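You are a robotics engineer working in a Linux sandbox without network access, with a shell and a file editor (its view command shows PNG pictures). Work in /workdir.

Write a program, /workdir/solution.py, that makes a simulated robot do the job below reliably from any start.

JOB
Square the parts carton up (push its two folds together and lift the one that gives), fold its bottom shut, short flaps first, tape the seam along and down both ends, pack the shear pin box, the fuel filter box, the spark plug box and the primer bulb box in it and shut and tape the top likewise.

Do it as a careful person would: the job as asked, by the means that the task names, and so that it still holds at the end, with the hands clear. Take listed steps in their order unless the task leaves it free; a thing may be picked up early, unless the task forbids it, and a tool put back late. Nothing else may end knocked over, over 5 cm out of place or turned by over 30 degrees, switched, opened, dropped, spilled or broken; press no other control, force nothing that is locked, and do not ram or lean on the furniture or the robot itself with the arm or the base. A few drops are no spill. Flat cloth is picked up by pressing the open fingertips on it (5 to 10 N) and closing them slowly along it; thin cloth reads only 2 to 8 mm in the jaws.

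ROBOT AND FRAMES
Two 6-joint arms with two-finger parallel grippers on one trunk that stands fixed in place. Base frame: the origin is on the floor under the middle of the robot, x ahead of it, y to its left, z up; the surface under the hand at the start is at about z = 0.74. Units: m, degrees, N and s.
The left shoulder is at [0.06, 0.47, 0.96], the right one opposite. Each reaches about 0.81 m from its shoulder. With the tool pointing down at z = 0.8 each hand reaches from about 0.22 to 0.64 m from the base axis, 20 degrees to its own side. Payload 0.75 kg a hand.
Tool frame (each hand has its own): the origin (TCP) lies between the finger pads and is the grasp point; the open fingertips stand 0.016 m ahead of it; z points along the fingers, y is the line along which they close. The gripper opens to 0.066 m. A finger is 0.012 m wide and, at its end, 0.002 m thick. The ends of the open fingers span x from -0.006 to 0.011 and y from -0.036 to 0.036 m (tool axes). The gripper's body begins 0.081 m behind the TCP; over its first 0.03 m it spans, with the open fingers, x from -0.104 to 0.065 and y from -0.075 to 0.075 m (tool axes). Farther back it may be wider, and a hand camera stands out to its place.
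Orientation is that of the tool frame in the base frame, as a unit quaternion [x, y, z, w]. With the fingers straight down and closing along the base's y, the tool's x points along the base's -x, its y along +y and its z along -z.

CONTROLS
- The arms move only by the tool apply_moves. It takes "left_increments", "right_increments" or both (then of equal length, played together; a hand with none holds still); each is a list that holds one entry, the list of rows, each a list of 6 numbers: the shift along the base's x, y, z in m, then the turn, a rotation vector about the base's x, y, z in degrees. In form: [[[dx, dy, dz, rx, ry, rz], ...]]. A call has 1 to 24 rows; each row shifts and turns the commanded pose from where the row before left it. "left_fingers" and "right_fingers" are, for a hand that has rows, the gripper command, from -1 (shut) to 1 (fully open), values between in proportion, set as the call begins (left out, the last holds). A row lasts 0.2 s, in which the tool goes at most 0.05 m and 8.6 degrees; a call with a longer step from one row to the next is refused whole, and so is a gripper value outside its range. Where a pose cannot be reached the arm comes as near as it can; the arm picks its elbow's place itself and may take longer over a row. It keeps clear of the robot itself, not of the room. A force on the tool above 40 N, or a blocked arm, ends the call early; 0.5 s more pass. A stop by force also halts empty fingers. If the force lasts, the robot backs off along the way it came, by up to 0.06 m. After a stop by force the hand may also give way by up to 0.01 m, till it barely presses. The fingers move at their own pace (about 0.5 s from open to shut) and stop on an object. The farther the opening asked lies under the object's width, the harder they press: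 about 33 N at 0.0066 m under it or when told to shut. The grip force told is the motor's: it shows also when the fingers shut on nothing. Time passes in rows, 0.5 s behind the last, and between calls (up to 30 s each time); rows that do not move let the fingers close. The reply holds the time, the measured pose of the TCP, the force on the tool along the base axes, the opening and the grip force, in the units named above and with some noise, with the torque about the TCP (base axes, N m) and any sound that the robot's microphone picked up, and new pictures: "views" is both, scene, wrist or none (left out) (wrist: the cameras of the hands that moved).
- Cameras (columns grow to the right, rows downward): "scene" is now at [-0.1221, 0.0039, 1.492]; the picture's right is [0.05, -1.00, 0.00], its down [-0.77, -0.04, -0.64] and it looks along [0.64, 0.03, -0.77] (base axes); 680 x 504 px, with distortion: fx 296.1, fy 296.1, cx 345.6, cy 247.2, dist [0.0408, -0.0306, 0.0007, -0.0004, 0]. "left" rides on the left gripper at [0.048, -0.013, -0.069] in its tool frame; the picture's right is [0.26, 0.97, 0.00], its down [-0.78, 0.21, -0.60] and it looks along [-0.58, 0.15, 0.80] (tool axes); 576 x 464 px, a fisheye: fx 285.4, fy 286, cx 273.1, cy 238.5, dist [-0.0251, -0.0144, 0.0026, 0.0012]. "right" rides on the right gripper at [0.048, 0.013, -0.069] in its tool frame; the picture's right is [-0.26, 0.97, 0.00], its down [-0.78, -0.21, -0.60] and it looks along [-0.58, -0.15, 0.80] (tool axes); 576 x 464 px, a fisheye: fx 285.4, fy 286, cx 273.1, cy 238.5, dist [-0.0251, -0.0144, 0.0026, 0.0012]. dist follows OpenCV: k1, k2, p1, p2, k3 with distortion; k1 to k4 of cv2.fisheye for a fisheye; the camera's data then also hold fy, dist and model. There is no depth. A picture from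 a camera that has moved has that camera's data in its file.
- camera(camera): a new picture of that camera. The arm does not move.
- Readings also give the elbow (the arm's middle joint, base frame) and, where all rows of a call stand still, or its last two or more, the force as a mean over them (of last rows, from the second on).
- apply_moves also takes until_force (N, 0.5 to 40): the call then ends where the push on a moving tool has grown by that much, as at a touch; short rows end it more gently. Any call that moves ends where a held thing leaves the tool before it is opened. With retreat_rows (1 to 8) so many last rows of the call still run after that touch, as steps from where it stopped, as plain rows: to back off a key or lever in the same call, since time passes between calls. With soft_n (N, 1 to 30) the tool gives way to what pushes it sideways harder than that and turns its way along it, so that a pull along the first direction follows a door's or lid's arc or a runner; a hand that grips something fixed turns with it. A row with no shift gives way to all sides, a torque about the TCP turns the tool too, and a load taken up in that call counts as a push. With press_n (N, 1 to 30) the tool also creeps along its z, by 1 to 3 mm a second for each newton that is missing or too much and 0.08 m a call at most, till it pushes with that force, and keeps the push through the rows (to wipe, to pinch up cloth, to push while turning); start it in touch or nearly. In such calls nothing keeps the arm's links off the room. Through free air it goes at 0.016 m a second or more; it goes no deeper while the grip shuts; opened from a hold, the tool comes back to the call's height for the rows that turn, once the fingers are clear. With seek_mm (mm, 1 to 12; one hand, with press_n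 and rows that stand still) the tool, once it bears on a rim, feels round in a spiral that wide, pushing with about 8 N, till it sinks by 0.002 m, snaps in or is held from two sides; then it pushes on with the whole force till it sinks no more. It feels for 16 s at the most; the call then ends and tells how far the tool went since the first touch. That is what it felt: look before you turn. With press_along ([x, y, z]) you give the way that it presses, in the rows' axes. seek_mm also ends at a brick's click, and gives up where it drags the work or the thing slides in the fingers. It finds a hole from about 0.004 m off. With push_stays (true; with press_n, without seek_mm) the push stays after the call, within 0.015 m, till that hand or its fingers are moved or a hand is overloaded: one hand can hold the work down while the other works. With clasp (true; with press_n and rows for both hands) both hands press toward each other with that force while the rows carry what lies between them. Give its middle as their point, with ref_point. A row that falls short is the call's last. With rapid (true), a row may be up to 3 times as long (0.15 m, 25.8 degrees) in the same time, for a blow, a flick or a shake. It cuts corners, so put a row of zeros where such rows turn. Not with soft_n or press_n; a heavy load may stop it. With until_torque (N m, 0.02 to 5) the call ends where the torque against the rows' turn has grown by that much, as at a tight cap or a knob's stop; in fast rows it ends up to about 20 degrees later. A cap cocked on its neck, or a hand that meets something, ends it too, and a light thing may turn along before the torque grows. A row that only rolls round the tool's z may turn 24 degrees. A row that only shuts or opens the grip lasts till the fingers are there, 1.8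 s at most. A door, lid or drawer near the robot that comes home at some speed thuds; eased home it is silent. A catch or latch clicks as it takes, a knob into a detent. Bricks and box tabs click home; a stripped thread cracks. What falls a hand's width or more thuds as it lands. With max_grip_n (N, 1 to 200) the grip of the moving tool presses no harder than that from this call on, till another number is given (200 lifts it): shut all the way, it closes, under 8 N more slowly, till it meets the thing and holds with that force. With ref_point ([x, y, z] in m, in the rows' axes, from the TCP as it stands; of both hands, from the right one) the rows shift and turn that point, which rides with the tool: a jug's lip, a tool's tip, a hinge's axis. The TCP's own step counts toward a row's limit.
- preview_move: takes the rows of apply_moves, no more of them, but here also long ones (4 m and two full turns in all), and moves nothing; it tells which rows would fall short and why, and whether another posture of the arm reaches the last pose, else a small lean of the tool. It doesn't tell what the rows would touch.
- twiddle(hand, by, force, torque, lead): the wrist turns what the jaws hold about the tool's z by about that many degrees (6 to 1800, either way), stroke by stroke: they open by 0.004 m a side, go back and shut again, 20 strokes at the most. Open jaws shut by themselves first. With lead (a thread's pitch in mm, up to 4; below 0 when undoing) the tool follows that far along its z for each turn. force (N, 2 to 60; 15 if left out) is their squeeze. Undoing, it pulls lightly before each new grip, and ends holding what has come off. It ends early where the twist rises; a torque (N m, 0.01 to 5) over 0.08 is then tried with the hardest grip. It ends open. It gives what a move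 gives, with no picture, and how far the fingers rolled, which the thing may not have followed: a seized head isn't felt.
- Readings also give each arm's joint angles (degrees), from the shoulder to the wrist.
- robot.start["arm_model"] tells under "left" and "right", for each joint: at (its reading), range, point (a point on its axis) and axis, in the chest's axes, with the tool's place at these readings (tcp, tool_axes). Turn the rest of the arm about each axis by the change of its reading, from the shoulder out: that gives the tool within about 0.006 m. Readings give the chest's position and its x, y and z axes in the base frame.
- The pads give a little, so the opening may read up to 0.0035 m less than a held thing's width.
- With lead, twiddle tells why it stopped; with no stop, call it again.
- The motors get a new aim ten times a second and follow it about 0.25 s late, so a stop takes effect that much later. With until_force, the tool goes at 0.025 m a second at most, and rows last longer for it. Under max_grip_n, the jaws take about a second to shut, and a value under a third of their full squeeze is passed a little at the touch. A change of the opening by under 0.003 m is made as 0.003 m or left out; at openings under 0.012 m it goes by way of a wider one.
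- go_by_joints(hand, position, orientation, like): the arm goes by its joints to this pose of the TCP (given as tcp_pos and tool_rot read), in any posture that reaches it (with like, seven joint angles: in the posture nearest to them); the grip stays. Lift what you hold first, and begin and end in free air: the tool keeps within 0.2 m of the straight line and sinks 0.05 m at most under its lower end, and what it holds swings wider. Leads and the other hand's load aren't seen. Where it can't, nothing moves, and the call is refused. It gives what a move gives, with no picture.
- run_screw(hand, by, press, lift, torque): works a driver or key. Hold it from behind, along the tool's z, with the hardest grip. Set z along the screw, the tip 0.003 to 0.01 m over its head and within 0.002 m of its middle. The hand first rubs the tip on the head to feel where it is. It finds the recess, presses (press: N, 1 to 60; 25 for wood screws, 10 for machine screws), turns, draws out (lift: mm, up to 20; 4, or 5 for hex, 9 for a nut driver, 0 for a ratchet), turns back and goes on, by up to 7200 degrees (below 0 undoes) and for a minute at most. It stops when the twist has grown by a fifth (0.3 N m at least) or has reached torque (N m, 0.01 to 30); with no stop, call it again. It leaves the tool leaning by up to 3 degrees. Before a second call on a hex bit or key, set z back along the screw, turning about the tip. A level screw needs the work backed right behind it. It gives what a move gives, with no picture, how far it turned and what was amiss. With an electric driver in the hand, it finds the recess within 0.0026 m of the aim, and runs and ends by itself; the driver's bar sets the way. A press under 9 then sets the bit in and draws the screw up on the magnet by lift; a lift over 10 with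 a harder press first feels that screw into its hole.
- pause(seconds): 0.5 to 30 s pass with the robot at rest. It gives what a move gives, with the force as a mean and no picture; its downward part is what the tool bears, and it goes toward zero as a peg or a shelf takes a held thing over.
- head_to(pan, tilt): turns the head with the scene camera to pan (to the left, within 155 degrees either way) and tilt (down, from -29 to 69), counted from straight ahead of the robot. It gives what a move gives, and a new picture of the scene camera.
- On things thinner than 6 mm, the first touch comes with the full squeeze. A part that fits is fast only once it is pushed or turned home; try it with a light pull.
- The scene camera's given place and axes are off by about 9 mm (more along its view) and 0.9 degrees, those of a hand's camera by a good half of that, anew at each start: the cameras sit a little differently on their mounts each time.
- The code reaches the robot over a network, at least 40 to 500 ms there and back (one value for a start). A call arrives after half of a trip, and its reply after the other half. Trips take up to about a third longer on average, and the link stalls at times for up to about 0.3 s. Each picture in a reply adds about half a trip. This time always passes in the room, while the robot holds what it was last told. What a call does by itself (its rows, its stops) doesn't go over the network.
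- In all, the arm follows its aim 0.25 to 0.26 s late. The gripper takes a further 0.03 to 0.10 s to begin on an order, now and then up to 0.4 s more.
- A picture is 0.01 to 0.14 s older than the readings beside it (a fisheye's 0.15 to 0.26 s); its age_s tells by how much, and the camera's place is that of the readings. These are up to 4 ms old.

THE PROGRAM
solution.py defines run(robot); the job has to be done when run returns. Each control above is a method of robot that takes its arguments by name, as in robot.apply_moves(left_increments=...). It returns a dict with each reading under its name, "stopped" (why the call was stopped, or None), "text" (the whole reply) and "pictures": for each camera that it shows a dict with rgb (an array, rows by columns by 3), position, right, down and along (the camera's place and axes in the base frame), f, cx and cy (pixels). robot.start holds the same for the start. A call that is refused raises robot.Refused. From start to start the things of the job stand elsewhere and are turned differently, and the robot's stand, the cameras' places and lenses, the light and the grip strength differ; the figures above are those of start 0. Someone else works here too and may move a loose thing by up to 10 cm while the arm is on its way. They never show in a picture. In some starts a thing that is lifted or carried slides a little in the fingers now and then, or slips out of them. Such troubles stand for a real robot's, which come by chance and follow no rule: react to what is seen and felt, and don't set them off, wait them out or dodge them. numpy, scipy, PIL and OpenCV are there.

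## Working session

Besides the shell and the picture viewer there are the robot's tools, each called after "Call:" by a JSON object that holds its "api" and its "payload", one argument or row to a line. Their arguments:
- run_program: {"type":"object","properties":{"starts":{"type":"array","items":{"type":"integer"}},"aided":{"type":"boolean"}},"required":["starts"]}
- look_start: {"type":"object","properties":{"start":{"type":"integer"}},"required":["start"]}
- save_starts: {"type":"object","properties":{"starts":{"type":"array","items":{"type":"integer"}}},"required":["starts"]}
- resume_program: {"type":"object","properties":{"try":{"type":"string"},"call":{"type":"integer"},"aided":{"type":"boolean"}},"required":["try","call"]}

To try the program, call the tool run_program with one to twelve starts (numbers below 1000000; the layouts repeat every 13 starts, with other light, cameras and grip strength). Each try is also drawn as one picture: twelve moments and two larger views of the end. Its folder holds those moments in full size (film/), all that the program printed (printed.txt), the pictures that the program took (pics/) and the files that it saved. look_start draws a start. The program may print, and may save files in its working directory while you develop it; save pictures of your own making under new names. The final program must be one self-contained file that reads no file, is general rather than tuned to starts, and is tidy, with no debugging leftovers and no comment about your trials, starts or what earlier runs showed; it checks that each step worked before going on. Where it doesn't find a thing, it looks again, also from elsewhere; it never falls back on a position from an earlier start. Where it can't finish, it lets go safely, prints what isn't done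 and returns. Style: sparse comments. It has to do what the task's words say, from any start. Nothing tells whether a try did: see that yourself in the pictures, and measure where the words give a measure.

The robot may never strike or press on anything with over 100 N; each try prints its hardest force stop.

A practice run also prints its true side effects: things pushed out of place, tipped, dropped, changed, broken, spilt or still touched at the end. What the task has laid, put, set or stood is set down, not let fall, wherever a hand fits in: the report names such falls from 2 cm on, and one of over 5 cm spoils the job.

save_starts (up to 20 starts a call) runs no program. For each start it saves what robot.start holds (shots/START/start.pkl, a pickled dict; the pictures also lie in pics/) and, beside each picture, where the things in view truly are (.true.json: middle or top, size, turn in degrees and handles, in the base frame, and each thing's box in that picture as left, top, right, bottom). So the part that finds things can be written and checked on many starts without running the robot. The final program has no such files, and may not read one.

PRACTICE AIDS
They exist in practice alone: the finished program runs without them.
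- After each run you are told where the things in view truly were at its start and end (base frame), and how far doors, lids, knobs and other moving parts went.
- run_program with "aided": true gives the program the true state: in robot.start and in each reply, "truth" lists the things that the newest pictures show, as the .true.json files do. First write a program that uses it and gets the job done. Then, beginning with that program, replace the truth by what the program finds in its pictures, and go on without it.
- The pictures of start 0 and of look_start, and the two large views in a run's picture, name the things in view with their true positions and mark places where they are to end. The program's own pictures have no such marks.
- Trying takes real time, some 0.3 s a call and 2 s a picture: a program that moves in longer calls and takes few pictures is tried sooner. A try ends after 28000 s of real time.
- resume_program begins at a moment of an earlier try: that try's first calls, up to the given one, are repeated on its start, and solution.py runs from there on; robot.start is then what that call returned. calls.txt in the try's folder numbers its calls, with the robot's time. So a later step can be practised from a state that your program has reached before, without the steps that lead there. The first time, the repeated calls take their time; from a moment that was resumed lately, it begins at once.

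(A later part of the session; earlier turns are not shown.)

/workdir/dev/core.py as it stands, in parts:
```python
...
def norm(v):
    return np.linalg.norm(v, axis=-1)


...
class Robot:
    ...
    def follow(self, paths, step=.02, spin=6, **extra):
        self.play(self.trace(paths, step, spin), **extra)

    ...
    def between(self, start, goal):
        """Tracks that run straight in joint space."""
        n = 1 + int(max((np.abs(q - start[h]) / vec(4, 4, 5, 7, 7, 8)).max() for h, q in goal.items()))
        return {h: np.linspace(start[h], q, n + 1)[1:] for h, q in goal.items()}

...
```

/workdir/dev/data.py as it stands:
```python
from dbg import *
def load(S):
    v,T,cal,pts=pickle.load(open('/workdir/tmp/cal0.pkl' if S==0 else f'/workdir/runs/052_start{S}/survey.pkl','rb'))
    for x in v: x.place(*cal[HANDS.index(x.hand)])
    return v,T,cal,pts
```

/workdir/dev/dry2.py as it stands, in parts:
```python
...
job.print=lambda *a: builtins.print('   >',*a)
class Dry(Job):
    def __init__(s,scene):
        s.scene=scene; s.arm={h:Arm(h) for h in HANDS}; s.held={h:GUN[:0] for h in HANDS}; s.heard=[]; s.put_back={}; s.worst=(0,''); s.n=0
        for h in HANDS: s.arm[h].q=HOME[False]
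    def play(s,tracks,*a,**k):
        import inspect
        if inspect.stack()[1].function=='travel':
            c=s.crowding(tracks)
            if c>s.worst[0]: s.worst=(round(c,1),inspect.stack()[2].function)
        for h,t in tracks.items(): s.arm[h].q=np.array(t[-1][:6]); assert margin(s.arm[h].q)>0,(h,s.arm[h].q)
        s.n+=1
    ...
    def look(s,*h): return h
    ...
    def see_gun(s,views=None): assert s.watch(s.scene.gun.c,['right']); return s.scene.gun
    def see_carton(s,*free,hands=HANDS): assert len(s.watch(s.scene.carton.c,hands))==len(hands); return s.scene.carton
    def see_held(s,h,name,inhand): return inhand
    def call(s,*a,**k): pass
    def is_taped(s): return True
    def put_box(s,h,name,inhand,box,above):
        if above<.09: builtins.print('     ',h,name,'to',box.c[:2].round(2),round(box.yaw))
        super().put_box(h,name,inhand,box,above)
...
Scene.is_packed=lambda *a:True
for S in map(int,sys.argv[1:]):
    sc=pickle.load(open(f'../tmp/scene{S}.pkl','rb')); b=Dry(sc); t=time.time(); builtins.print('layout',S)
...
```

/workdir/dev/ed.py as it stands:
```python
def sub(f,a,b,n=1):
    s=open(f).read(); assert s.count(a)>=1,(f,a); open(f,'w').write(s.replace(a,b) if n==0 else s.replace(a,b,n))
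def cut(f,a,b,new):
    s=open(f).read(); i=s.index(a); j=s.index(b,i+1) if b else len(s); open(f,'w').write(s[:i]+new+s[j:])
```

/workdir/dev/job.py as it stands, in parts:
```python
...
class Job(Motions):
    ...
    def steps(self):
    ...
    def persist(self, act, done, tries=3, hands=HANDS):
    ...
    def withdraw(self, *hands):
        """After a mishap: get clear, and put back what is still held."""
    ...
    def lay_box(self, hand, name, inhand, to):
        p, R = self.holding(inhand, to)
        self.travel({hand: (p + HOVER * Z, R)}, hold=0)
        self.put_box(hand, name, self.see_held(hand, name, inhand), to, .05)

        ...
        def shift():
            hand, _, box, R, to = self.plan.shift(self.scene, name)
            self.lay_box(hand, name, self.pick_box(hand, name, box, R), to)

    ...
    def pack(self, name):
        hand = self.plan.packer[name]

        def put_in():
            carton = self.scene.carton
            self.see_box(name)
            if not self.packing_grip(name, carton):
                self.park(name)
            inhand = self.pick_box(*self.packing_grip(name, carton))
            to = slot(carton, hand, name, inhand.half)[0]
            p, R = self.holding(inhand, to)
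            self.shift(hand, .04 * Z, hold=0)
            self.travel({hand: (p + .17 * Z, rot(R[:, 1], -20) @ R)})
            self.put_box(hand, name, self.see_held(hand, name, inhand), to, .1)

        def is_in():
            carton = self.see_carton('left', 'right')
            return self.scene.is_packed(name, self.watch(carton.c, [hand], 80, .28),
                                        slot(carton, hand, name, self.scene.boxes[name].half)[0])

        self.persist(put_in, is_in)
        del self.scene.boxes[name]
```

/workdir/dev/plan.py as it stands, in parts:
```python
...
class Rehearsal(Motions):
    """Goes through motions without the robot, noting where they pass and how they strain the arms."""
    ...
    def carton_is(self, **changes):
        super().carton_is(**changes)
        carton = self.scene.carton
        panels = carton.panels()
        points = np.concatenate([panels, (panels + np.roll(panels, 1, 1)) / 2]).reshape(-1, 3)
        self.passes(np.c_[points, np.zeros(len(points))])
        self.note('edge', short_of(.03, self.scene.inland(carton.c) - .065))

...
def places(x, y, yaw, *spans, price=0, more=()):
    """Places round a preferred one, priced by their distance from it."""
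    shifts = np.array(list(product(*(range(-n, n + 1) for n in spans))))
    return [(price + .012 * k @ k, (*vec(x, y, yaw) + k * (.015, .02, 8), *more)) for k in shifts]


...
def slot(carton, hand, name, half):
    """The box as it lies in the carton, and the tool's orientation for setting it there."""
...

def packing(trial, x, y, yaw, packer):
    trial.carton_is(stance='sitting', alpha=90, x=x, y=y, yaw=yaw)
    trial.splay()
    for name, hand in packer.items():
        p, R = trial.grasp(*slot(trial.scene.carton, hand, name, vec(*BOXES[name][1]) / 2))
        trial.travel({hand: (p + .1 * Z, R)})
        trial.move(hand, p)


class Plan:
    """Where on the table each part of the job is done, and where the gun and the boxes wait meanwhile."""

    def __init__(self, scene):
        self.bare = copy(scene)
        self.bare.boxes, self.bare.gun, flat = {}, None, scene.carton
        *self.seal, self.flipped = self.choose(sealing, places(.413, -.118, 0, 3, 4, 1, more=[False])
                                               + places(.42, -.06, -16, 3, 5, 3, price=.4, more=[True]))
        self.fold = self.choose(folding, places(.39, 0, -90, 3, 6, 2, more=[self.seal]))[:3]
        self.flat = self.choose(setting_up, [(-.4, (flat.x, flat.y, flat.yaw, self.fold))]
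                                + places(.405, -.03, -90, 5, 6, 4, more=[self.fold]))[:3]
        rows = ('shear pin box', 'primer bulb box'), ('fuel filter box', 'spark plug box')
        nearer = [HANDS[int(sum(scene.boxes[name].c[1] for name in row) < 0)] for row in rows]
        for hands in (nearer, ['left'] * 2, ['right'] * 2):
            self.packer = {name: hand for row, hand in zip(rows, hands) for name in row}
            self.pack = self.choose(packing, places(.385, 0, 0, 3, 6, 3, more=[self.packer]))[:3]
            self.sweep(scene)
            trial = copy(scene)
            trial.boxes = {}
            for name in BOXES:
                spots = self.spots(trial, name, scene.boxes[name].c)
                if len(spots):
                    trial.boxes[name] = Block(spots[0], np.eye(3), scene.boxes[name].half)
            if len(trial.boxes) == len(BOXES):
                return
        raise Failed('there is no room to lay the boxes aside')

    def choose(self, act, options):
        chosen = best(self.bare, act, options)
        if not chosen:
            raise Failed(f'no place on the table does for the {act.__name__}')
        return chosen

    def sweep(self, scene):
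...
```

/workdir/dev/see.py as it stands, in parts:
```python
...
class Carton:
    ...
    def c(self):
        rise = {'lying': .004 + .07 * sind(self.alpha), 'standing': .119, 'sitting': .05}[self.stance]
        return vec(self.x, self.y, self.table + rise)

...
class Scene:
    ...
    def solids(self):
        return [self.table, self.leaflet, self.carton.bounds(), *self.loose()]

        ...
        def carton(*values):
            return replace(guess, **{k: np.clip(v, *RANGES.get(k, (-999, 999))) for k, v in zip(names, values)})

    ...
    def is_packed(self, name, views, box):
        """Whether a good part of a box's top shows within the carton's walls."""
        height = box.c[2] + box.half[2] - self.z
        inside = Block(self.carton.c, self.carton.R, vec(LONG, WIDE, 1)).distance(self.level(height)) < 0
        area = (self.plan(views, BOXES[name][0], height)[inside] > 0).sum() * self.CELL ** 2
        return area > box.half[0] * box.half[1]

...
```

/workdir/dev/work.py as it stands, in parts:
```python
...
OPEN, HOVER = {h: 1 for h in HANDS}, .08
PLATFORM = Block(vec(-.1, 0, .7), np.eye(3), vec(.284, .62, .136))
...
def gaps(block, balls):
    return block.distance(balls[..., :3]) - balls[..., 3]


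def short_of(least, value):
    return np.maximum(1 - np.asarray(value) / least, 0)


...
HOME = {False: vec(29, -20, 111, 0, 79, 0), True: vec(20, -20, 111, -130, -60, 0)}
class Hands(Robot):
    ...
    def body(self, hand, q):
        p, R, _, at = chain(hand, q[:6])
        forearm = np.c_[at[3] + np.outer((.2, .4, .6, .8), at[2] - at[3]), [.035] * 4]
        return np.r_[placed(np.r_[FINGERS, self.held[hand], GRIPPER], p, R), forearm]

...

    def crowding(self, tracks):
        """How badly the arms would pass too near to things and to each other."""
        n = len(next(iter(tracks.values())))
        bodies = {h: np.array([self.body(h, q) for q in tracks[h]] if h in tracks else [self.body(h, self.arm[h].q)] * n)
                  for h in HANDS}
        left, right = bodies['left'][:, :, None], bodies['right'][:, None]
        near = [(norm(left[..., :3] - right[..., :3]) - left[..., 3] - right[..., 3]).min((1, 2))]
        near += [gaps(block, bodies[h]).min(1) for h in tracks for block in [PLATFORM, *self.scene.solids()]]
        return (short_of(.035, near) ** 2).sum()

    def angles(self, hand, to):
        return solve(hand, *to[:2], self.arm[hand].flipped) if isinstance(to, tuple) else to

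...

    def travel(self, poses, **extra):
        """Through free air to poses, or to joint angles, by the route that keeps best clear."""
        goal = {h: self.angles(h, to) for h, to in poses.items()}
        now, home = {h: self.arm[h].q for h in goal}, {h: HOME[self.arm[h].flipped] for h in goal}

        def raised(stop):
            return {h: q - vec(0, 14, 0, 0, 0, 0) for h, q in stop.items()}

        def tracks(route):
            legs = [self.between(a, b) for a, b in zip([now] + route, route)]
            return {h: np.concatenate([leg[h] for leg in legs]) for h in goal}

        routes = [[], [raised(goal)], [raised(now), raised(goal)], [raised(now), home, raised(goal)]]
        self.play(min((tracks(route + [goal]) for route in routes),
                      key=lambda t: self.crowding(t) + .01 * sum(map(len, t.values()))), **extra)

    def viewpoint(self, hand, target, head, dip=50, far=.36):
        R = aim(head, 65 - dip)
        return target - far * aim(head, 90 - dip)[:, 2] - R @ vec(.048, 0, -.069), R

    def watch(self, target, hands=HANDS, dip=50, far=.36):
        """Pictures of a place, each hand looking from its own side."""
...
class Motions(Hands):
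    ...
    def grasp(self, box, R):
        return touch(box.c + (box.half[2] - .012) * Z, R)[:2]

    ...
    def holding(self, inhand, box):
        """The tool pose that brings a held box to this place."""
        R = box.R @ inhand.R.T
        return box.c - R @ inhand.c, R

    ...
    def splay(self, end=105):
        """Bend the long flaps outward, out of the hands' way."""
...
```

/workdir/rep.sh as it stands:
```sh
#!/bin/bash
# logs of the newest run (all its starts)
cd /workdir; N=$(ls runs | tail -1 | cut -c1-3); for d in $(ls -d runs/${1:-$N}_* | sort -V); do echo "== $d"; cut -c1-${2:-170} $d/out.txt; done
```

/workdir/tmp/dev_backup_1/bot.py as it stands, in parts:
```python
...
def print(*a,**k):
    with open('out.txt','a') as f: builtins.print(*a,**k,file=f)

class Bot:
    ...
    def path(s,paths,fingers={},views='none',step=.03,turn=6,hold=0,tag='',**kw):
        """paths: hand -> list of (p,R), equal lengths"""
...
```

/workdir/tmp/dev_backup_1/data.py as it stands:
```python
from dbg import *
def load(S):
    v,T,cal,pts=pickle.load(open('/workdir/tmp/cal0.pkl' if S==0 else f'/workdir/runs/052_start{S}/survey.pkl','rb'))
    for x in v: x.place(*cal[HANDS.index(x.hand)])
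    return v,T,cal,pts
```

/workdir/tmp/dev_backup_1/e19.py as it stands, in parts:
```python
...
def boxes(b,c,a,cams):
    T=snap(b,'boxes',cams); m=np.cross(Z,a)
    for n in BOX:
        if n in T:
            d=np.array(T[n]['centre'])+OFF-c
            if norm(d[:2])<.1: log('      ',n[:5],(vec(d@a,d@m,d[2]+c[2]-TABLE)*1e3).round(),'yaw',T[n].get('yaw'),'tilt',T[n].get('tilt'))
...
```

```bash
cd /workdir/dev; python3 - <<'E'
from ed import *
sub('dry2.py',"    def is_taped(s)","    def withdraw(s,*h): raise\n    def is_taped(s)")
f='job.py'
cut(f,"        def is_in():","        self.persist(put_in",'''        def is_in():
            to, R = slot(self.see_carton('left', 'right'), hand, name, self.scene.boxes[name].half)
            self.travel({h: (self.grasp(to, R)[0] + .14 * Z, R) if h == hand else HOME[False] for h in HANDS}, fingers=OPEN)
            return self.scene.is_packed(name, self.look(hand), to)

''')
E
(python3 dry2.py 0 1 2 3 4 5 6 > ../tmp/dryA.txt 2>&1 &  python3 dry2.py 7 8 9 10 11 12 > ../tmp/dryB.txt 2>&1; wait); cat ../tmp/dryA.txt ../tmp/dryB.txt | grep -v " to \[" | cut -c1-220
```

```text
layout 0
      drag 0
      slide ('left', 'right') [  0.44  -0.03 -90.  ]
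    crowd making the carton stay square (np.float64(4.0), 'shear')
    crowd packing the fuel filter box (np.float64(29.8), 'watch')
    crowd packing the primer bulb box (np.float64(30.3), 'watch')
      drag 0
   3s 287 plays
layout 1
   flat (0.422,-0.044,-87) fold (0.390,0.000,-90) seal (0.398,-0.138,0)  pack (0.400,0.000,0) rrll rest [0 0] {'platform': 1.2, 'table': 1.7}
    crowd making the carton stay square (np.float64(3.5), 'shear')
    crowd packing the fuel filter box (np.float64(31.1), 'watch')
FAILED packing the spark plug box | the left hand does not reach [0.415 0.018 0.952] | solve:39 < angles:81 < travel:95 < is_in:291 < persist:38 < pack:294
   66s 195 plays
layout 2
   flat (0.435,-0.030,-90) fold (0.390,0.000,-90) seal (0.398,-0.138,0)  pack (0.385,0.000,0) rrll rest [0 0] {'leaflet': 0.9, 'platform': 1.1, 'table': 1.6}
      slide ['right'] [   0.46   -0.14 -104.12]
   > not yet: it does not come out right
      slide ('left', 'right') [  0.44  -0.03 -90.  ]
    crowd making the carton stay square (np.float64(4.0), 'shear')
    crowd packing the fuel filter box (np.float64(29.9), 'watch')
    crowd packing the primer bulb box (np.float64(30.4), 'watch')
   71s 252 plays
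layout 3
   > not yet: it does not come out right
FAILED laying the primer bulb box aside | the primer bulb box is out of reach | shift:267 < shift:199 < persist:34 < persist:37 < ensure:45 < park:202
   2s 40 plays
layout 4
   flat (0.435,-0.030,-90) fold (0.390,0.000,-90) seal (0.398,-0.138,0)  pack (0.385,0.000,0) rrll rest [0 0] {'platform': 1.2, 'table': 1.9}
      slide ('left', 'right') [  0.44  -0.03 -90.  ]
    crowd making the carton stay square (np.float64(4.0), 'shear')
    crowd packing the fuel filter box (np.float64(32.1), 'put_in')
    crowd packing the primer bulb box (np.float64(30.3), 'watch')
   71s 271 plays
layout 5
   flat (0.435,-0.030,-90) fold (0.390,0.000,-90) seal (0.398,-0.138,0)  pack (0.385,0.000,0) rrll rest [0 0] {'platform': 1.3, 'table': 2.1}
      slide ('left', 'right') [  0.44  -0.03 -82.1 ]
   > not yet: it does not come out right
      slide ('left', 'right') [  0.44  -0.03 -90.  ]
    crowd making the carton stay square (np.float64(4.0), 'shear')
    crowd packing the fuel filter box (np.float64(29.9), 'watch')
    crowd packing the primer bulb box (np.float64(30.4), 'watch')
   73s 264 plays
layout 6
FAILED taking the hands away | no place on the table does for the dragging | choose:205 < sweep:229 < __init__:191 < <module>:48
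   84s 0 plays
layout 7
   flat (0.435,-0.030,-90) fold (0.390,0.000,-90) seal (0.398,-0.138,0)  pack (0.385,0.000,0) rrll rest [0 0] {'platform': 1.2, 'table': 2.0}
      slide ('left', 'right') [  0.44  -0.03 -90.  ]
    crowd making the carton stay square (np.float64(4.0), 'shear')
    crowd packing the fuel filter box (np.float64(29.9), 'watch')
    crowd packing the primer bulb box (np.float64(30.3), 'watch')
   66s 271 plays
layout 8
   flat (0.435,-0.030,-90) fold (0.390,0.000,-90) seal (0.398,-0.138,0)  pack (0.385,0.000,0) rrll rest [4 0] {'platform': 1.1, 'table': 1.4}
      drag 0
      slide ('left', 'right') [  0.44  -0.03 -90.  ]
    crowd making the carton stay square (np.float64(4.0), 'shear')
    crowd packing the fuel filter box (np.float64(29.8), 'watch')
    crowd packing the primer bulb box (np.float64(30.3), 'watch')
      drag 0
   67s 287 plays
layout 9
   flat (0.435,-0.010,-90) fold (0.390,0.000,-90) seal (0.368,-0.098,8)  pack (0.385,0.000,0) rrll rest [0 0] {'leaflet': 1.0, 'platform': 1.3, 'table': 1.6, 'load': 0.4}
      slide ('left', 'right') [  0.44  -0.01 -90.  ]
    crowd making the carton stay square (np.float64(4.0), 'shear')
    crowd packing the fuel filter box (np.float64(31.8), 'put_in')
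    crowd packing the primer bulb box (np.float64(30.4), 'watch')
   72s 259 plays
layout 10
   flat (0.430,-0.065,-75) fold (0.390,0.000,-90) seal (0.398,-0.138,0)  pack (0.385,0.000,0) rrll rest [ 4 -8] {'platform': 1.1, 'table': 1.4, 'limits': 0.5}
      drag 0
FAILED standing the carton up | the right hand does not reach [ 0.366 -0.103  0.923] | trace:310 < follow:315 < stand:291 < <lambda>:235 < persist:34 < persist:37
   57s 55 plays
layout 11
   flat (0.435,-0.030,-90) fold (0.390,0.000,-90) seal (0.398,-0.138,0)  pack (0.385,0.000,0) rrll rest [ 4 -8] {'platform': 1.2, 'table': 1.7}
      drag 0
      slide ('left', 'right') [  0.44  -0.03 -90.  ]
    crowd making the carton stay square (np.float64(4.0), 'shear')
    crowd packing the fuel filter box (np.float64(29.9), 'watch')
    crowd packing the primer bulb box (np.float64(30.4), 'watch')
      drag 0
   69s 287 plays
layout 12
   flat (0.455,-0.051,-90) fold (0.405,0.000,-90) seal (0.398,-0.138,0)  pack (0.400,0.000,8) rrll rest [0 0] {'platform': 1.0, 'table': 1.2}
    crowd making the carton stay square (np.float64(4.0), 'shear')
    crowd packing the shear pin box (np.float64(2.1), 'put_in')
    crowd packing the fuel filter box (np.float64(28.8), 'watch')
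    crowd packing the primer bulb box (np.float64(29.5), 'watch')
   44s 266 plays
```

```bash
cd /workdir/dev; cat > t15.py <<'E'
import sys,inspect
from data import *
from job import *
S=int(sys.argv[1]); sc=pickle.load(open(f'../tmp/scene{S}.pkl','rb')); P=pickle.load(open(f'../tmp/plan{S}.pkl','rb'))
W={}
note=Rehearsal.note
def n(s,what,v):
    note(s,what,v)
    if v>.3:
        f=[x for x in inspect.stack(0) if x.filename.endswith('work.py') and x.function not in('travel','move','both','shift','roll','let_go','pinch','carton_is')]
        k=(what,f[0].function+':'+str(f[0].lineno) if f else 'carton'); W[k]=max(W.get(k,0),round(float(v),1))
Rehearsal.note=n
P.bare.gun=None; P.choose=lambda act,o:(P.rest,) if act is lifting else (sc.gun,P.rest,0)
P.sweep(sc); print(W)
E
for s in 0 3 10; do python3 t15.py $s; done; python3 - <<'E'
from data import *
from job import *
for S in range(13):
    sc=pickle.load(open(f'../tmp/scene{S}.pkl','rb')); c=sc.carton
    print(S,'flat',np.round([c.x,c.y],2),round(c.yaw),'gun',sc.gun.c[:2].round(2),round(sc.gun.yaw),'leaf',sc.leaflet.c[:2].round(2),round(sc.leaflet.yaw),'table',sc.table.c[:2].round(2),round(sc.table.yaw),[tuple((b.c[:2]*100).round().astype(int).tolist()) for b in sc.boxes.values()])
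E
```

```text
{('table', 'square:262'): 0.6, ('table', 'clasp:528'): 1.3, ('table', 'clasp:529'): 1.3, ('platform', 'tape:501'): 1.1, ('platform', 'tape:502'): 0.5}
{('table', 'square:262'): 0.7, ('limits', 'stand:291'): 0.5, ('table', 'clasp:526'): 0.3, ('table', 'clasp:528'): 1.4, ('table', 'clasp:529'): 1.4, ('table', 'clasp:521'): 0.4, ('table', 'clasp:523'): 0.4, ('platform', 'tape:501'): 1.1, ('platform', 'tape:502'): 0.5}
0 flat [ 0.35 -0.05] -90 gun [ 0.45 -0.41] 9 leaf [ 0.79 -0.01] -7 table [ 0.63 -0.01] -1 [(34, -26), (56, 17), (33, 20), (62, -16)]
1 flat [ 0.42 -0.04] -87 gun [ 0.52 -0.45] 20 leaf [ 0.73 -0.01] -8 table [ 0.67 -0.04] 0 [(35, -28), (41, 19), (34, 23), (46, -25)]
2 flat [ 0.48 -0.26] -104 gun [ 0.53 -0.65] 12 leaf [ 0.72 -0.14] -9 table [ 0.67 -0.24] 0 [(35, -47), (49, 12), (50, -1), (49, -50)]
3 flat [0.47 0.18] 74 gun [ 0.79 -0.18] 37 leaf [0.69 0.42] 59 table [0.62 0.2 ] 45 [(59, -16), (27, 28), (25, 13), (66, 9)]
4 flat [ 0.43 -0.11] -85 gun [ 0.53 -0.48] 9 leaf [ 0.73 -0.  ] -17 table [ 0.62 -0.11] -1 [(30, -33), (34, 13), (45, 18), (51, -33)]
5 flat [ 0.34 -0.12] -82 gun [ 0.46 -0.53] 16 leaf [0.84 0.03] 4 table [ 0.62 -0.1 ] 0 [(33, -33), (55, 2), (34, 17), (56, -27)]
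6 flat [0.47 0.12] -54 gun [ 0.81 -0.18] 51 leaf [0.6  0.34] 32 table [0.62 0.26] 45 [(60, -15), (32, 35), (26, 28), (64, -7)]
7 flat [ 0.41 -0.03] -94 gun [ 0.48 -0.43] 22 leaf [0.74 0.13] -16 table [ 0.62 -0.  ] 0 [(32, -24), (51, 20), (30, 22), (55, -21)]
8 flat [ 0.41 -0.01] -99 gun [ 0.54 -0.42] 0 leaf [ 0.82 -0.08] 10 table [ 0.63 -0.01] -1 [(28, -23), (54, 23), (39, 27), (42, -25)]
9 flat [ 0.35 -0.04] -90 gun [ 0.49 -0.41] 2 leaf [0.62 0.05] -12 table [ 0.57 -0.04] 0 [(42, -30), (39, 25), (25, 23), (28, -30)]
10 flat [ 0.43 -0.07] -75 gun [ 0.39 -0.47] 25 leaf [ 0.69 -0.09] 10 table [ 0.57 -0.05] 0 [(27, -28), (32, 30), (41, 15), (48, -29)]
11 flat [ 0.51 -0.1 ] -86 gun [ 0.43 -0.38] 7 leaf [0.78 0.13] 12 table [ 0.63 -0.  ] 0 [(30, -23), (39, 22), (55, 19), (32, -12)]
12 flat [ 0.46 -0.05] -90 gun [ 0.5  -0.44] 9 leaf [ 0.85 -0.05] 0 table [ 0.68 -0.05] 0 [(37, -26), (48, 24), (37, 21), (50, -28)]Traceback (most recent call last):
  File "/workdir/dev/t15.py", line 14, in <module>
    P.sweep(sc); print(W)
    ~~~~~~~^^^^
  File "/workdir/dev/plan.py", line 229, in sweep
    dragging(trial, *self.choose(dragging, drags(gun, self.rest)))
    ~~~~~~~~^^^^^^^^^^^^^^^^^^^^^^^^^^^^^^^^^^^^^^^^^^^^^^^^^^^^^^
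  File "/workdir/dev/plan.py", line 141, in dragging
    trial.drag_gun(to, tilt)
    ~~~~~~~~~~~~~~^^^^^^^^^^
  File "/workdir/dev/work.py", line 440, in drag_gun
    self.grip_gun(gun.c + gun.R @ grip, gun.R @ R)
    ~~~~~~~~~~~~~^^^^^^^^^^^^^^^^^^^^^^^^^^^^^^^^^
  File "/workdir/dev/work.py", line 421, in grip_gun
    self.travel({h: (p + HOVER * Z, R)}, fingers={h: 1}, hold=0)
    ~~~~~~~~~~~^^^^^^^^^^^^^^^^^^^^^^^^^^^^^^^^^^^^^^^^^^^^^^^^^
  File "/workdir/dev/plan.py", line 58, in travel
    self.arm[h].q = self.angles(h, to)
                    ~~~~~~~~~~~^^^^^^^
  File "/workdir/dev/work.py", line 81, in angles
    return solve(hand, *to[:2], self.arm[hand].flipped) if isinstance(to, tuple) else to
           ~~~~~^^^^^^^^^^^^^^^^^^^^^^^^^^^^^^^^^^^^^^^
  File "/workdir/dev/work.py", line 39, in solve
    raise Failed(f'the {hand} hand does not reach {np.round(p, 3)}')
core.Failed: the right hand does not reach [ 0.695 -0.275  0.849]
```

```bash
cd /workdir/dev; python3 - <<'E'
from ed import *
f='work.py'
cut(f,"    def crowding(","    def angles(",'''    def clearance(self, tracks):
        """The room between the arms at every stop of the tracks, and then that to each thing."""
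        n = len(next(iter(tracks.values())))
        bodies = {h: np.array([self.body(h, q) for q in tracks[h]] if h in tracks else [self.body(h, self.arm[h].q)] * n)
                  for h in HANDS}
        left, right = bodies['left'][:, :, None], bodies['right'][:, None]
        room = [(norm(left[..., :3] - right[..., :3]) - left[..., 3] - right[..., 3]).min((1, 2))]
        return room + [gaps(block, bodies[h]).min(1) for h in tracks for block in [PLATFORM, *self.scene.solids()]]

    def crowding(self, tracks):
        return (short_of(.035, self.clearance(tracks)) ** 2).sum()

''')
sub(f,'''        routes = [[], [raised(goal)]''','''        idle = [h for h in HANDS if h not in goal and not self.arm[h].push.any() and not len(self.held[h])]
        if idle and self.clearance(tracks([goal]))[0].min() < .06:
            self.play(self.route({h: HOME[self.arm[h].flipped] for h in idle}), hold=0)
        routes = [[], [raised(goal)]''')
cut(f,"    def travel(","    def viewpoint(",'''    def route(self, goal):
        """The tracks to these joint angles that keep best clear."""
        now, home = {h: self.arm[h].q for h in goal}, {h: HOME[self.arm[h].flipped] for h in goal}

        def raised(stop):
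            return {h: q - vec(0, 14, 0, 0, 0, 0) for h, q in stop.items()}

        def tracks(stops):
            legs = [self.between(a, b) for a, b in zip([now] + stops, stops)]
            return {h: np.concatenate([leg[h] for leg in legs]) for h in goal}

        detours = [[], [raised(goal)], [raised(now), raised(goal)], [raised(now), home, raised(goal)]]
        return min((tracks(stops + [goal]) for stops in detours),
                   key=lambda t: self.crowding(t) + .01 * sum(map(len, t.values())))

    def travel(self, poses, **extra):
        """Through free air to poses or joint angles; an idle hand makes way."""
        goal = {h: self.angles(h, to) for h, to in poses.items()}
        idle = [h for h in HANDS if h not in goal and not self.arm[h].push.any() and not len(self.held[h])]
        if idle and self.clearance(self.route(goal))[0].min() < .05:
            self.play(self.route({h: HOME[self.arm[h].flipped] for h in idle}), hold=0)
        self.play(self.route(goal), **extra)

''')
sub('job.py',"self.travel({h: (self.grasp(to, R)[0] + .14 * Z, R) if h == hand else HOME[False] for h in HANDS}, fingers=OPEN)","self.travel({hand: (self.grasp(to, R)[0] + .1 * Z, R)}, fingers={hand: 1})")
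sub('plan.py','''        self.flat = self.choose(setting_up, [(-.4, (flat.x, flat.y, flat.yaw, self.fold))]
                                + places(.405, -.03, -90, 5, 6, 4, more=[self.fold]))[:3]''','''        self.flat = self.choose(setting_up, places(.435, -.03, -90, 4, 6, 4, more=[self.fold]))[:3]''')
sub('plan.py',"self.bare.boxes, self.bare.gun, flat = {}, None, scene.carton","self.bare.boxes, self.bare.gun = {}, None")
f='dry2.py'
sub(f,"    def see_carton(s,*free,hands=HANDS): assert len(s.watch(s.scene.carton.c,hands))==len(hands); return s.scene.carton",
'''    def see_carton(s,*free,hands=HANDS):
        assert len(s.watch(s.scene.carton.c,hands))==len(hands); c=s.scene.carton; k=NOISE*(len(hands)==2)
        s.scene.carton=replace(c,x=c.x+k*.005*rng.normal(),y=c.y+k*.005*rng.normal(),yaw=c.yaw+k*2.5*rng.normal(),alpha=c.alpha+k*3*rng.normal()*('alpha' in free))
        return s.scene.carton''')
sub(f,"class Dry","NOISE=0; rng=np.random.default_rng(0)\nclass Dry")
cut(f,"for S in map",None,'''from copy import deepcopy
from collections import Counter
for S in map(int,sys.argv[1:]):
  sc0=pickle.load(open(f'../tmp/scene{S}.pkl','rb')); t=time.time(); builtins.print('layout',S); f=f'../tmp/plan{S}.pkl'; fails=Counter(); pr=builtins.print
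  for it in range(1+int(os.environ.get('MC',0))):
    sc=deepcopy(sc0); b=Dry(sc); NOISE=it>0; what='plan'
    if it: builtins.print=lambda *a:0
    try:
        if os.path.exists(f) and (it or not os.environ.get('NEW')): b.plan=pickle.load(open(f,'rb'))
        else:
            b.plan=P=Plan(sc); pickle.dump(b.plan,open(f,'wb')); g=lambda p:f'({p[0]:.3f},{p[1]:.3f},{p[2]:.0f})'
            builtins.print('   flat',g(P.flat),'fold',g(P.fold),'seal',g(P.seal),'B'*P.flipped,'pack',g(P.pack),''.join(h[0] for h in P.packer.values()),'rest',((P.rest.c-sc.gun.c)[:2]*100).round().astype(int),{k:round(float(v),1) for k,v in P.strain.items() if v>.3})
        b.gun_place=sc.gun; steps=b.steps()[1:]
        if it: sc.boxes=dict(parked); steps=steps[4:]
        for what,act,*args in steps:
            if 'gun ready' in what: parked=dict(sc.boxes)
            b.worst=(0,''); act(*args)
            if b.worst[0]>4.5: fails['crowd '+what+' '+b.worst[1]]+=1
    except Exception as e:
        fails['FAILED '+what+' | '+str(e).split('[')[0]+' | '+' < '.join(f'{t.name}:{t.lineno}' for t in traceback.extract_tb(e.__traceback__)[::-1][:5])]+=1
        if not it: break
  builtins.print=pr
  for k,v in fails.items(): pr('  ',v,k)
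  pr(f'   {time.time()-t:.0f}s')
''')
E
export OMP_NUM_THREADS=1; (NEW=1 MC=10 python3 dry2.py 0 9 > ../tmp/dryA.txt 2>&1 &  NEW=1 MC=10 python3 dry2.py 10 1 > ../tmp/dryB.txt 2>&1; wait); cat ../tmp/dryA.txt ../tmp/dryB.txt | grep -v " to \[" | cut -c1-220
```

```text
layout 0
   flat (0.435,-0.030,-90) fold (0.390,0.000,-90) seal (0.398,-0.138,0)  pack (0.385,0.000,0) rrll rest [ 2 -6] {'platform': 1.1, 'table': 1.3}
      drag 0
      slide ('left', 'right') [  0.44  -0.03 -90.  ]
      drag 0
   11 crowd packing the shear pin box is_in
   11 crowd packing the fuel filter box is_in
   11 crowd packing the primer bulb box is_in
   5 crowd making the carton stay square shear
   86s
layout 9
   flat (0.435,-0.010,-90) fold (0.390,0.000,-90) seal (0.368,-0.098,8)  pack (0.385,0.000,0) rrll rest [0 0] {'leaflet': 1.0, 'platform': 1.3, 'table': 1.6, 'load': 0.4}
      slide ('left', 'right') [  0.44  -0.01 -90.  ]
   11 crowd packing the shear pin box is_in
   11 crowd packing the fuel filter box is_in
   11 crowd packing the primer bulb box is_in
   3 crowd making the carton stay square shear
   87s
layout 10
   flat (0.435,-0.030,-90) fold (0.390,0.000,-90) seal (0.398,-0.138,0)  pack (0.385,0.000,0) rrll rest [ 4 -8] {'platform': 1.1, 'table': 1.4}
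      drag 0
      slide ('left', 'right') [  0.44  -0.03 -90.  ]
      drag 0
   11 crowd packing the shear pin box is_in
   11 crowd packing the fuel filter box is_in
   11 crowd packing the primer bulb box is_in
   5 crowd making the carton stay square shear
   90s
layout 1
   flat (0.435,-0.030,-90) fold (0.390,0.000,-90) seal (0.398,-0.138,0)  pack (0.400,0.000,0) rrll rest [0 0] {'platform': 1.2, 'table': 1.7}
      slide ('left', 'right') [  0.44  -0.03 -90.  ]
   11 crowd packing the shear pin box is_in
   11 crowd packing the fuel filter box is_in
   8 crowd packing the primer bulb box is_in
   3 FAILED packing the spark plug box | the left hand does not reach  | trace:310 < follow:315 < move:320 < put_box:216 < put_box:42
   3 crowd making the carton stay square shear
   87s
```

```bash
cd /workdir/dev; python3 - <<'E'
from ed import *
f='plan.py'
cut(f,"def packing(","class Plan",'''def headroom(carton, box):
    return carton.top[2] + .014 - box.c[2] + box.half[2]


def over_slot(carton, box, p, R):
    """From the pose that sets a box in the carton, the pose clear of the flaps where the hand waits."""
    return p + (headroom(carton, box) + .07) * Z, rot(R[:, 1], -20) @ R


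def packing(trial, x, y, yaw, packer):
    trial.carton_is(stance='sitting', alpha=90, x=x, y=y, yaw=yaw)
    trial.splay()
    for name, hand in packer.items():
        box, R = slot(trial.scene.carton, hand, name, vec(*BOXES[name][1]) / 2)
        p = trial.grasp(box, R)[0]
        trial.travel({hand: over_slot(trial.scene.carton, box, p, R)})
        trial.follow({hand: [(p + headroom(trial.scene.carton, box) * Z, R), (p, R)]})


''')
f='job.py'
cut(f,"            p, R = self.holding(inhand, to)\n            self.shift(hand, .04","        self.persist(put_in",'''            self.shift(hand, .04 * Z, hold=0)
            self.travel({hand: over_slot(carton, to, *self.holding(inhand, to))})
            self.put_box(hand, name, self.see_held(hand, name, inhand), to, headroom(carton, to))

        def is_in():
            to, R = slot(self.scene.carton, hand, name, self.scene.boxes[name].half)
            self.travel({hand: over_slot(self.scene.carton, to, *self.grasp(to, R))}, fingers={hand: 1})
            views = self.look(hand)
            self.see_carton('left', 'right')
            return self.scene.is_packed(name, views, to)

''')
E
export OMP_NUM_THREADS=1; (MC=10 python3 dry2.py 0 9 > ../tmp/dryA.txt 2>&1 &  MC=20 python3 dry2.py 1 > ../tmp/dryB.txt 2>&1; wait); cat ../tmp/dryA.txt ../tmp/dryB.txt | grep -v " to \[" | cut -c1-220
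```

```text
layout 0
      drag 0
      slide ('left', 'right') [  0.44  -0.03 -90.  ]
      drag 0
   5 crowd making the carton stay square shear
   24s
layout 9
      slide ('left', 'right') [  0.44  -0.01 -90.  ]
   3 crowd making the carton stay square shear
   22s
layout 1
      slide ('left', 'right') [  0.44  -0.03 -90.  ]
   7 crowd making the carton stay square shear
   42s
```

Call:
{"api": "run_program", "payload": {
  "starts": [1,4,9],
  "aided": true
}}

```text
start 1: the program ran to its end; ended at 1100 s after 524 calls; force stops 0; side effects: none; picture: runs/065_start1/film.png
truly, at the start (base frame, m): shear pin box middle [0.346, -0.28, 0.752], turned 173.0 degrees; parts carton inside top [0.376, 0.022, 0.813], turned -88.0 degrees; fuel filter box middle [0.414, 0.189, 0.758], turned -82.0 degrees; spark plug box middle [0.344, 0.232, 0.753], turned -99.0 degrees; primer bulb box middle [0.454, -0.253, 0.756], turned -66.0 degrees; parts carton back bottom flap middle [0.339, -0.119, 0.751], turned to 0.0 degrees (shut 90.0, open 0.0); parts carton back wall middle [0.423, -0.116, 0.751], turned to 178.0 degrees (shut 90.0, open 0.0); parts carton left bottom flap middle [0.337, 0.051, 0.748], turned to 0.0 degrees (shut 90.0, open 0.0); parts carton front bottom flap middle [0.335, 0.021, 0.742], turned to 0.0 degrees (shut 90.0, open 0.0); parts carton back top flap middle [0.507, -0.113, 0.751], turned to 0.0 degrees (shut 90.0, open 0.0); parts carton left wall middle [0.417, 0.054, 0.748], turned to 2.0 degrees (shut 90.0, open 0.0); parts carton left top flap middle [0.497, 0.057, 0.748], turned to 0.0 degrees (shut 90.0, open 0.0); parts carton front top flap middle [0.502, 0.027, 0.742], turned to 0.0 degrees (shut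 90.0, open 0.0)
truly, at the end (base frame, m): parts carton middle [0.406, -0.056, 0.859], turned -172.0 degrees; shear pin box middle [0.429, -0.618, 0.752], turned 158.0 degrees; parts carton inside top [0.416, -0.127, 0.901], turned -172.0 degrees; fuel filter box middle [0.532, 0.306, 0.758], turned 161.0 degrees; spark plug box middle [0.357, 0.325, 0.753], turned -27.0 degrees; primer bulb box middle [0.349, -0.697, 0.756], turned 143.0 degrees; parts carton right bottom flap middle [0.351, -0.135, 0.9], turned to 95.0 degrees (shut 90.0, open 0.0); parts carton right wall middle [0.316, -0.141, 0.859], turned to 91.2 degrees (shut 90.0, open 0.0); parts carton front bottom flap middle [0.411, -0.091, 0.907], turned to 90.6 degrees (shut 90.0, open 0.0); parts carton back bottom flap middle [0.424, -0.162, 0.907], turned to 90.7 degrees (shut 90.0, open 0.0); parts carton right top flap middle [0.317, -0.14, 0.779], turned to 1.2 degrees (shut 90.0, open 0.0); parts carton back wall middle [0.428, -0.198, 0.859], turned to 88.8 degrees (shut 90.0, open 0.0); parts carton left bottom flap middle [0.483, -0.118, 0.898], turned to 98.2 degrees (shut 90.0, open 0.0); parts carton front top flap middle [0.406, -0.057, 0.775], turned to 2.0 degrees (shut 90.0, open 0.0); parts carton back top flap middle [0.428, -0.198, 0.775], turned to -0.2 degrees (shut 90.0, open 0.0)
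truly, parts that move: parts carton back bottom flap turns from 90 (shut) to 0 (open) degrees: 0 at the start, -14.6 to 90.9 on the way, 90.7 at the end; parts carton back wall turns from 90 (shut) to 0 (open) degrees: 178 at the start, 45 to 178 on the way, 88.8 at the end; parts carton left bottom flap turns from 90 (shut) to 0 (open) degrees: 0 at the start, -0.2 to 163.2 on the way, 98.2 at the end; parts carton front bottom flap turns from 90 (shut) to 0 (open) degrees: 0 at the start, -0.1 to 90.6 on the way, 90.6 at the end; parts carton back top flap turns from 90 (shut) to 0 (open) degrees: 0 at the start, -0.6 to 2.6 on the way, -0.2 at the end; parts carton left wall turns from 90 (shut) to 0 (open) degrees: 2 at the start, 2 to 135 on the way, 91.2 at the end; parts carton left top flap turns from 90 (shut) to 0 (open) degrees: 0 at the start, -1.4 to 0 on the way, -0 at the end; parts carton front top flap turns from 90 (shut) to 0 (open) degrees: 0 at the start, 0 to 4.2 on the way, 2 at the end

start 4: the program ran to its end; ended at 415 s after 249 calls; force stops 0; side effects: none; picture: runs/065_start4/film.png
truly, at the start (base frame, m): parts carton middle [0.424, -0.035, 0.742], turned -84.0 degrees; shear pin box middle [0.304, -0.326, 0.752], turned 38.0 degrees; parts carton inside top [0.382, -0.04, 0.813], turned -84.0 degrees; fuel filter box middle [0.335, 0.139, 0.758], turned -149.0 degrees; spark plug box middle [0.44, 0.191, 0.753], turned 56.0 degrees; primer bulb box middle [0.513, -0.316, 0.756], turned -176.0 degrees; parts carton back wall middle [0.438, -0.174, 0.751], turned to 178.0 degrees (shut 90.0, open 0.0); parts carton back top flap middle [0.522, -0.165, 0.751], turned to 0.0 degrees (shut 90.0, open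 0.0); parts carton back bottom flap middle [0.355, -0.183, 0.751], turned to 0.0 degrees (shut 90.0, open 0.0); parts carton left bottom flap middle [0.341, -0.014, 0.748], turned to 0.0 degrees (shut 90.0, open 0.0); parts carton left wall middle [0.42, -0.005, 0.748], turned to 2.0 degrees (shut 90.0, open 0.0); red tape gun middle [0.537, -0.469, 0.769], turned 11.0 degrees; parts carton front bottom flap middle [0.34, -0.044, 0.742], turned to 0.0 degrees (shut 90.0, open 0.0); parts carton left top flap middle [0.5, 0.003, 0.748], turned to 0.0 degrees (shut 90.0, open 0.0); parts carton front top flap middle [0.507, -0.026, 0.742], turned to 0.0 degrees (shut 90.0, open 0.0); leaflet middle [0.753, 0.004, 0.873], turned -106.0 degrees
truly, at the end (base frame, m): parts carton middle [0.409, 0.086, 0.859], turned -117.0 degrees; shear pin box middle [0.296, -0.357, 0.752], turned 26.0 degrees; parts carton inside top [0.473, 0.053, 0.901], turned -117.0 degrees; fuel filter box middle [0.314, 0.319, 0.758], turned 150.0 degrees; spark plug box middle [0.556, 0.307, 0.753], turned -18.0 degrees; primer bulb box middle [0.537, -0.335, 0.756], turned -164.0 degrees; parts carton right bottom flap middle [0.373, -0.074, 0.939], turned to -0.6 degrees (shut 90.0, open 0.0); parts carton front bottom flap middle [0.41, 0.085, 0.943], turned to 0.6 degrees (shut 90.0, open 0.0); parts carton back bottom flap middle [0.434, -0.055, 0.943], turned to -2.2 degrees (shut 90.0, open 0.0); parts carton left bottom flap middle [0.469, 0.105, 0.939], turned to 0.0 degrees (shut 90.0, open 0.0); parts carton right wall middle [0.373, -0.074, 0.859], turned to 35.5 degrees (shut 90.0, open 0.0); parts carton back wall middle [0.433, -0.055, 0.859], turned to 144.5 degrees (shut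 90.0, open 0.0); parts carton left wall middle [0.469, 0.105, 0.859], turned to 35.5 degrees (shut 90.0, open 0.0); parts carton right top flap middle [0.374, -0.073, 0.779], turned to 1.0 degrees (shut 90.0, open 0.0); parts carton front top flap middle [0.41, 0.085, 0.775], turned to 1.3 degrees (shut 90.0, open 0.0); parts carton back top flap middle [0.433, -0.055, 0.775], turned to -0.2 degrees (shut 90.0, open 0.0)
truly, parts that move: parts carton back wall turns from 90 (shut) to 0 (open) degrees: 178 at the start, 75 to 178 on the way, 144.5 at the end; parts carton back top flap turns from 90 (shut) to 0 (open) degrees: 0 at the start, -0.2 to 0 on the way, -0.2 at the end; parts carton back bottom flap turns from 90 (shut) to 0 (open) degrees: 0 at the start, -11.3 to 0 on the way, -2.2 at the end; parts carton left bottom flap turns from 90 (shut) to 0 (open) degrees: 0 at the start, 0 to 0 on the way, 0 at the end; parts carton left wall turns from 90 (shut) to 0 (open) degrees: 2 at the start, 2 to 105 on the way, 35.5 at the end; parts carton front bottom flap turns from 90 (shut) to 0 (open) degrees: 0 at the start, 0 to 0.6 on the way, 0.6 at the end; parts carton left top flap turns from 90 (shut) to 0 (open) degrees: 0 at the start, -1.4 to 0 on the way, -1.4 at the end; parts carton front top flap turns from 90 (shut) to 0 (open) degrees: 0 at the start, 0 to 3.2 on the way, 1.3 at the end

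start 9: the program ran to its end; ended at 522 s after 279 calls; force stops 0; side effects: none; picture: runs/065_start9/film.png
truly, at the start (base frame, m): shear pin box middle [0.427, -0.303, 0.752], turned 16.0 degrees; parts carton inside top [0.311, 0.027, 0.813], turned -90.0 degrees; fuel filter box middle [0.4, 0.253, 0.758], turned 55.0 degrees; spark plug box middle [0.258, 0.228, 0.753], turned -7.0 degrees; primer bulb box middle [0.287, -0.301, 0.756], turned 102.0 degrees; parts carton back wall middle [0.352, -0.113, 0.751], turned to 178.0 degrees (shut 90.0, open 0.0); parts carton back bottom flap middle [0.268, -0.112, 0.751], turned to 0.0 degrees (shut 90.0, open 0.0); parts carton back top flap middle [0.436, -0.113, 0.751], turned to 0.0 degrees (shut 90.0, open 0.0); parts carton left bottom flap middle [0.273, 0.058, 0.748], turned to 0.0 degrees (shut 90.0, open 0.0); parts carton front bottom flap middle [0.269, 0.028, 0.742], turned to 0.0 degrees (shut 90.0, open 0.0); parts carton left wall middle [0.353, 0.057, 0.748], turned to 2.0 degrees (shut 90.0, open 0.0); parts carton front top flap middle [0.436, 0.027, 0.742], turned to 0.0 degrees (shut 90.0, open 0.0); parts carton left top flap middle [0.433, 0.057, 0.748], turned to 0.0 degrees (shut 90.0, open 0.0); leaflet middle [0.644, 0.036, 0.873], turned -103.0 degrees; red tape gun middle [0.494, -0.417, 0.769], turned 2.0 degrees
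truly, at the end (base frame, m): parts carton middle [0.348, 0.077, 0.859], turned -84.0 degrees; shear pin box middle [0.373, -0.551, 0.752], turned -15.0 degrees; parts carton inside top [0.419, 0.085, 0.901], turned -84.0 degrees; fuel filter box middle [0.342, 0.328, 0.758], turned 153.0 degrees; spark plug box middle [0.426, 0.424, 0.753], turned 172.0 degrees; primer bulb box middle [0.287, -0.301, 0.756], turned 102.0 degrees; parts carton front bottom flap middle [0.348, 0.078, 0.943], turned to 0.9 degrees (shut 90.0, open 0.0); parts carton right bottom flap middle [0.428, 0.016, 0.901], turned to 93.3 degrees (shut 90.0, open 0.0); parts carton left bottom flap middle [0.411, 0.148, 0.897], turned to 99.8 degrees (shut 90.0, open 0.0); parts carton left wall middle [0.409, 0.183, 0.859], turned to 87.2 degrees (shut 90.0, open 0.0); parts carton right wall middle [0.43, -0.019, 0.859], turned to 87.2 degrees (shut 90.0, open 0.0); parts carton back bottom flap middle [0.495, 0.087, 0.943], turned to -5.5 degrees (shut 90.0, open 0.0); parts carton back wall middle [0.491, 0.086, 0.859], turned to 92.8 degrees (shut 90.0, open 0.0); parts carton left top flap middle [0.409, 0.184, 0.779], turned to -1.0 degrees (shut 90.0, open 0.0); parts carton right top flap middle [0.43, -0.019, 0.779], turned to 1.0 degrees (shut 90.0, open 0.0); parts carton front top flap middle [0.349, 0.078, 0.775], turned to 1.3 degrees (shut 90.0, open 0.0)
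truly, parts that move: parts carton back wall turns from 90 (shut) to 0 (open) degrees: 178 at the start, 45 to 178 on the way, 92.8 at the end; parts carton back bottom flap turns from 90 (shut) to 0 (open) degrees: 0 at the start, -17 to 0 on the way, -5.5 at the end; parts carton back top flap turns from 90 (shut) to 0 (open) degrees: 0 at the start, -2.1 to 0.5 on the way, 0.5 at the end; parts carton left bottom flap turns from 90 (shut) to 0 (open) degrees: 0 at the start, -0.7 to 165.5 on the way, 99.8 at the end; parts carton front bottom flap turns from 90 (shut) to 0 (open) degrees: 0 at the start, 0 to 3.5 on the way, 0.9 at the end; parts carton left wall turns from 90 (shut) to 0 (open) degrees: 2 at the start, 2 to 135 on the way, 87.2 at the end; parts carton front top flap turns from 90 (shut) to 0 (open) degrees: 0 at the start, -0.6 to 3.9 on the way, 1.3 at the end; parts carton left top flap turns from 90 (shut) to 0 (open) degrees: 0 at the start, -1.4 to 0 on the way, -1 at the end
```

```bash
cd /workdir; ./rep.sh
```

```text
== runs/065_start1
ck1 46
   flat (0.435,-0.030,-90) fold (0.390,0.000,-90) seal (0.398,-0.138,0)  pack (0.400,0.000,0) rrll rest [0 0] {'platform': 1.2, 'table': 1.7}
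  !! call 58 stopped in row 3 (right hand): the held thing left the tool; the commanded pose is now the measured one
   > not yet: stopped in row 3 (right hand): the held thing left the tool; the commanded pose is now the measured one
   > not yet: the spark plug box has been moved
   [173] held prime (array([-5.,  0.,  2.]), 0)
ck5 184
ck7 203
   [245] fit sta (392,10,-91.8) a40 s0 l0 r0 d(2,10,-0.7) q0.96 | a40 s0/-0 l0/-3
ck10 261
  !! call 270 stopped in row 4 (right hand): the held thing left the tool; the commanded pose is now the measured one
  !! call 277 heard: thud
   [280] fit sta (352,77,-92.1) a90 s61 l4 r-2 d(-34,77,-2.4) q0.96 | a87 s101/100 l-0/-3
   [312] fit sta (394,-138,2.8) a90 s61 l90 r90 d(-10,1,4.3) q0.98 | a92 s98/95 l87/91
  !! call 354 heard: snap
   [373] taped False .................. .................. 1.00 rrrrrrs
   > not yet: it does not come out right
   [390] fit sta (394,-135,5.1) a90 s61 l90 r90 d(2,-1,3.1) q0.97 | a91 s99/96 l91/91
  !! call 430 heard: snap
   [444] fit sta (407,-128,4.9) a90 s61 l92 r90 d(13,7,-0.2) q0.96 | a91 s98/95 l91/91
   [451] taped False .................. #................. 1.00 rrrrrrs
   > not yet: it does not come out right
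   [463] fit sta (410,-129,9.0) a90 s61 l90 r90 d(3,-1,4.1) q0.97 | a91 s98/95 l90/91
  !! call 503 heard: snap
   [516] fit sta (419,-127,7.4) a90 s61 l92 r92 d(9,2,-1.6) q0.96 | a91 s98/95 l91/91
   [523] taped False .................. #................. 1.00 rrrrrrrs
   > not yet: it does not come out right
FAILED shutting and taping the bottom | it does not come out right | persist:41 < seal:265 < go:73 < run:52
[524] at l [ 311  330 1060] e[-1  0  0] F[-2  2 -2] w66 | r [ 251 -138  954] e[ 0  0 -1] F[ 0 -1  0] w66
== runs/065_start4
ck1 46
   flat (0.450,-0.030,-90) fold (0.390,0.000,-90) seal (0.398,-0.138,0)  pack (0.385,0.000,0) rrll rest [0 0] {'platform': 1.3, 'table': 2.0}
ck5 157
ck7 177
   [220] fit sta (422,2,-118.4) a36 s0 l0 r0 d(32,2,-28.1) q0.97 | a36 s0/-1 l1/-2
   > not yet: the left hand does not reach [ 0.455 -0.028  1.026]
   > not yet: the left hand does not reach [ 0.455 -0.027  1.026]
   > not yet: the left hand does not reach [ 0.455 -0.027  1.026]
FAILED making the carton stay square | the left hand does not reach [ 0.455 -0.027  1.026] | persist:41 < true_up:238 < go:73 < run:52
[249] at l [ 350  154 1079] e[ 0  0 -2] F[ 4 -5  3] w66 | r [ 352 -147 1080] e[ 1  0 -1] F[5 5 4] w66
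== runs/065_start9
ck1 46
   flat (0.435,-0.010,-90) fold (0.390,0.000,-90) seal (0.368,-0.098,8)  pack (0.385,0.000,0) rrll rest [0 0] {'leaflet': 1.0, 'platform': 1.3, 'table': 1.6, 'load': 0.4}
   > not yet: the shear pin box has been moved
ck5 143
   [162] fit lyi (414,-14,-95.5) a0 s0 l0 r0 d(-21,-4,-5.5) q0.97 | a2 s0/-0 l0/0
   > not yet: it does not come out right
   [173] fit lyi (426,-11,-93.6) a0 s0 l0 r0 d(-9,-1,-3.6) q0.97 | a2 s0/-0 l0/0
ck7 174
   [214] fit sta (430,8,-101.0) a41 s0 l0 r0 d(40,8,-6.9) q0.96 | a41 s-0/-0 l1/-5
   [229] fit sta (400,2,-87.9) a86 s0 l0 r0 d(10,2,2.1) q0.96 | a86 s-1/-1 l1/-5
ck10 230
  !! call 239 stopped in row 4 (left hand): the held thing left the tool; the commanded pose is now the measured one
  !! call 247 heard: thud
   [250] fit sta (418,83,-84.2) a90 s72 l1 r1 d(18,81,3.7) q0.96 | a87 s100/93 l1/-6
   > not yet: the right hand does not reach [0.489 0.09  1.025]
   > not yet: the right hand does not reach [0.489 0.09  1.025]
   > not yet: the right hand does not reach [0.49  0.091 1.025]
FAILED turning the carton for taping | the right hand does not reach [0.49  0.091 1.025] | persist:41 < turn_round:245 < go:73 < run:52
[279] at l [ 332  227 1082] e[0 0 0] F[ 0 -1  0] w66 | r [ 358  -72 1080] e[ 0  1 -3] F[6 7 4] w66
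```

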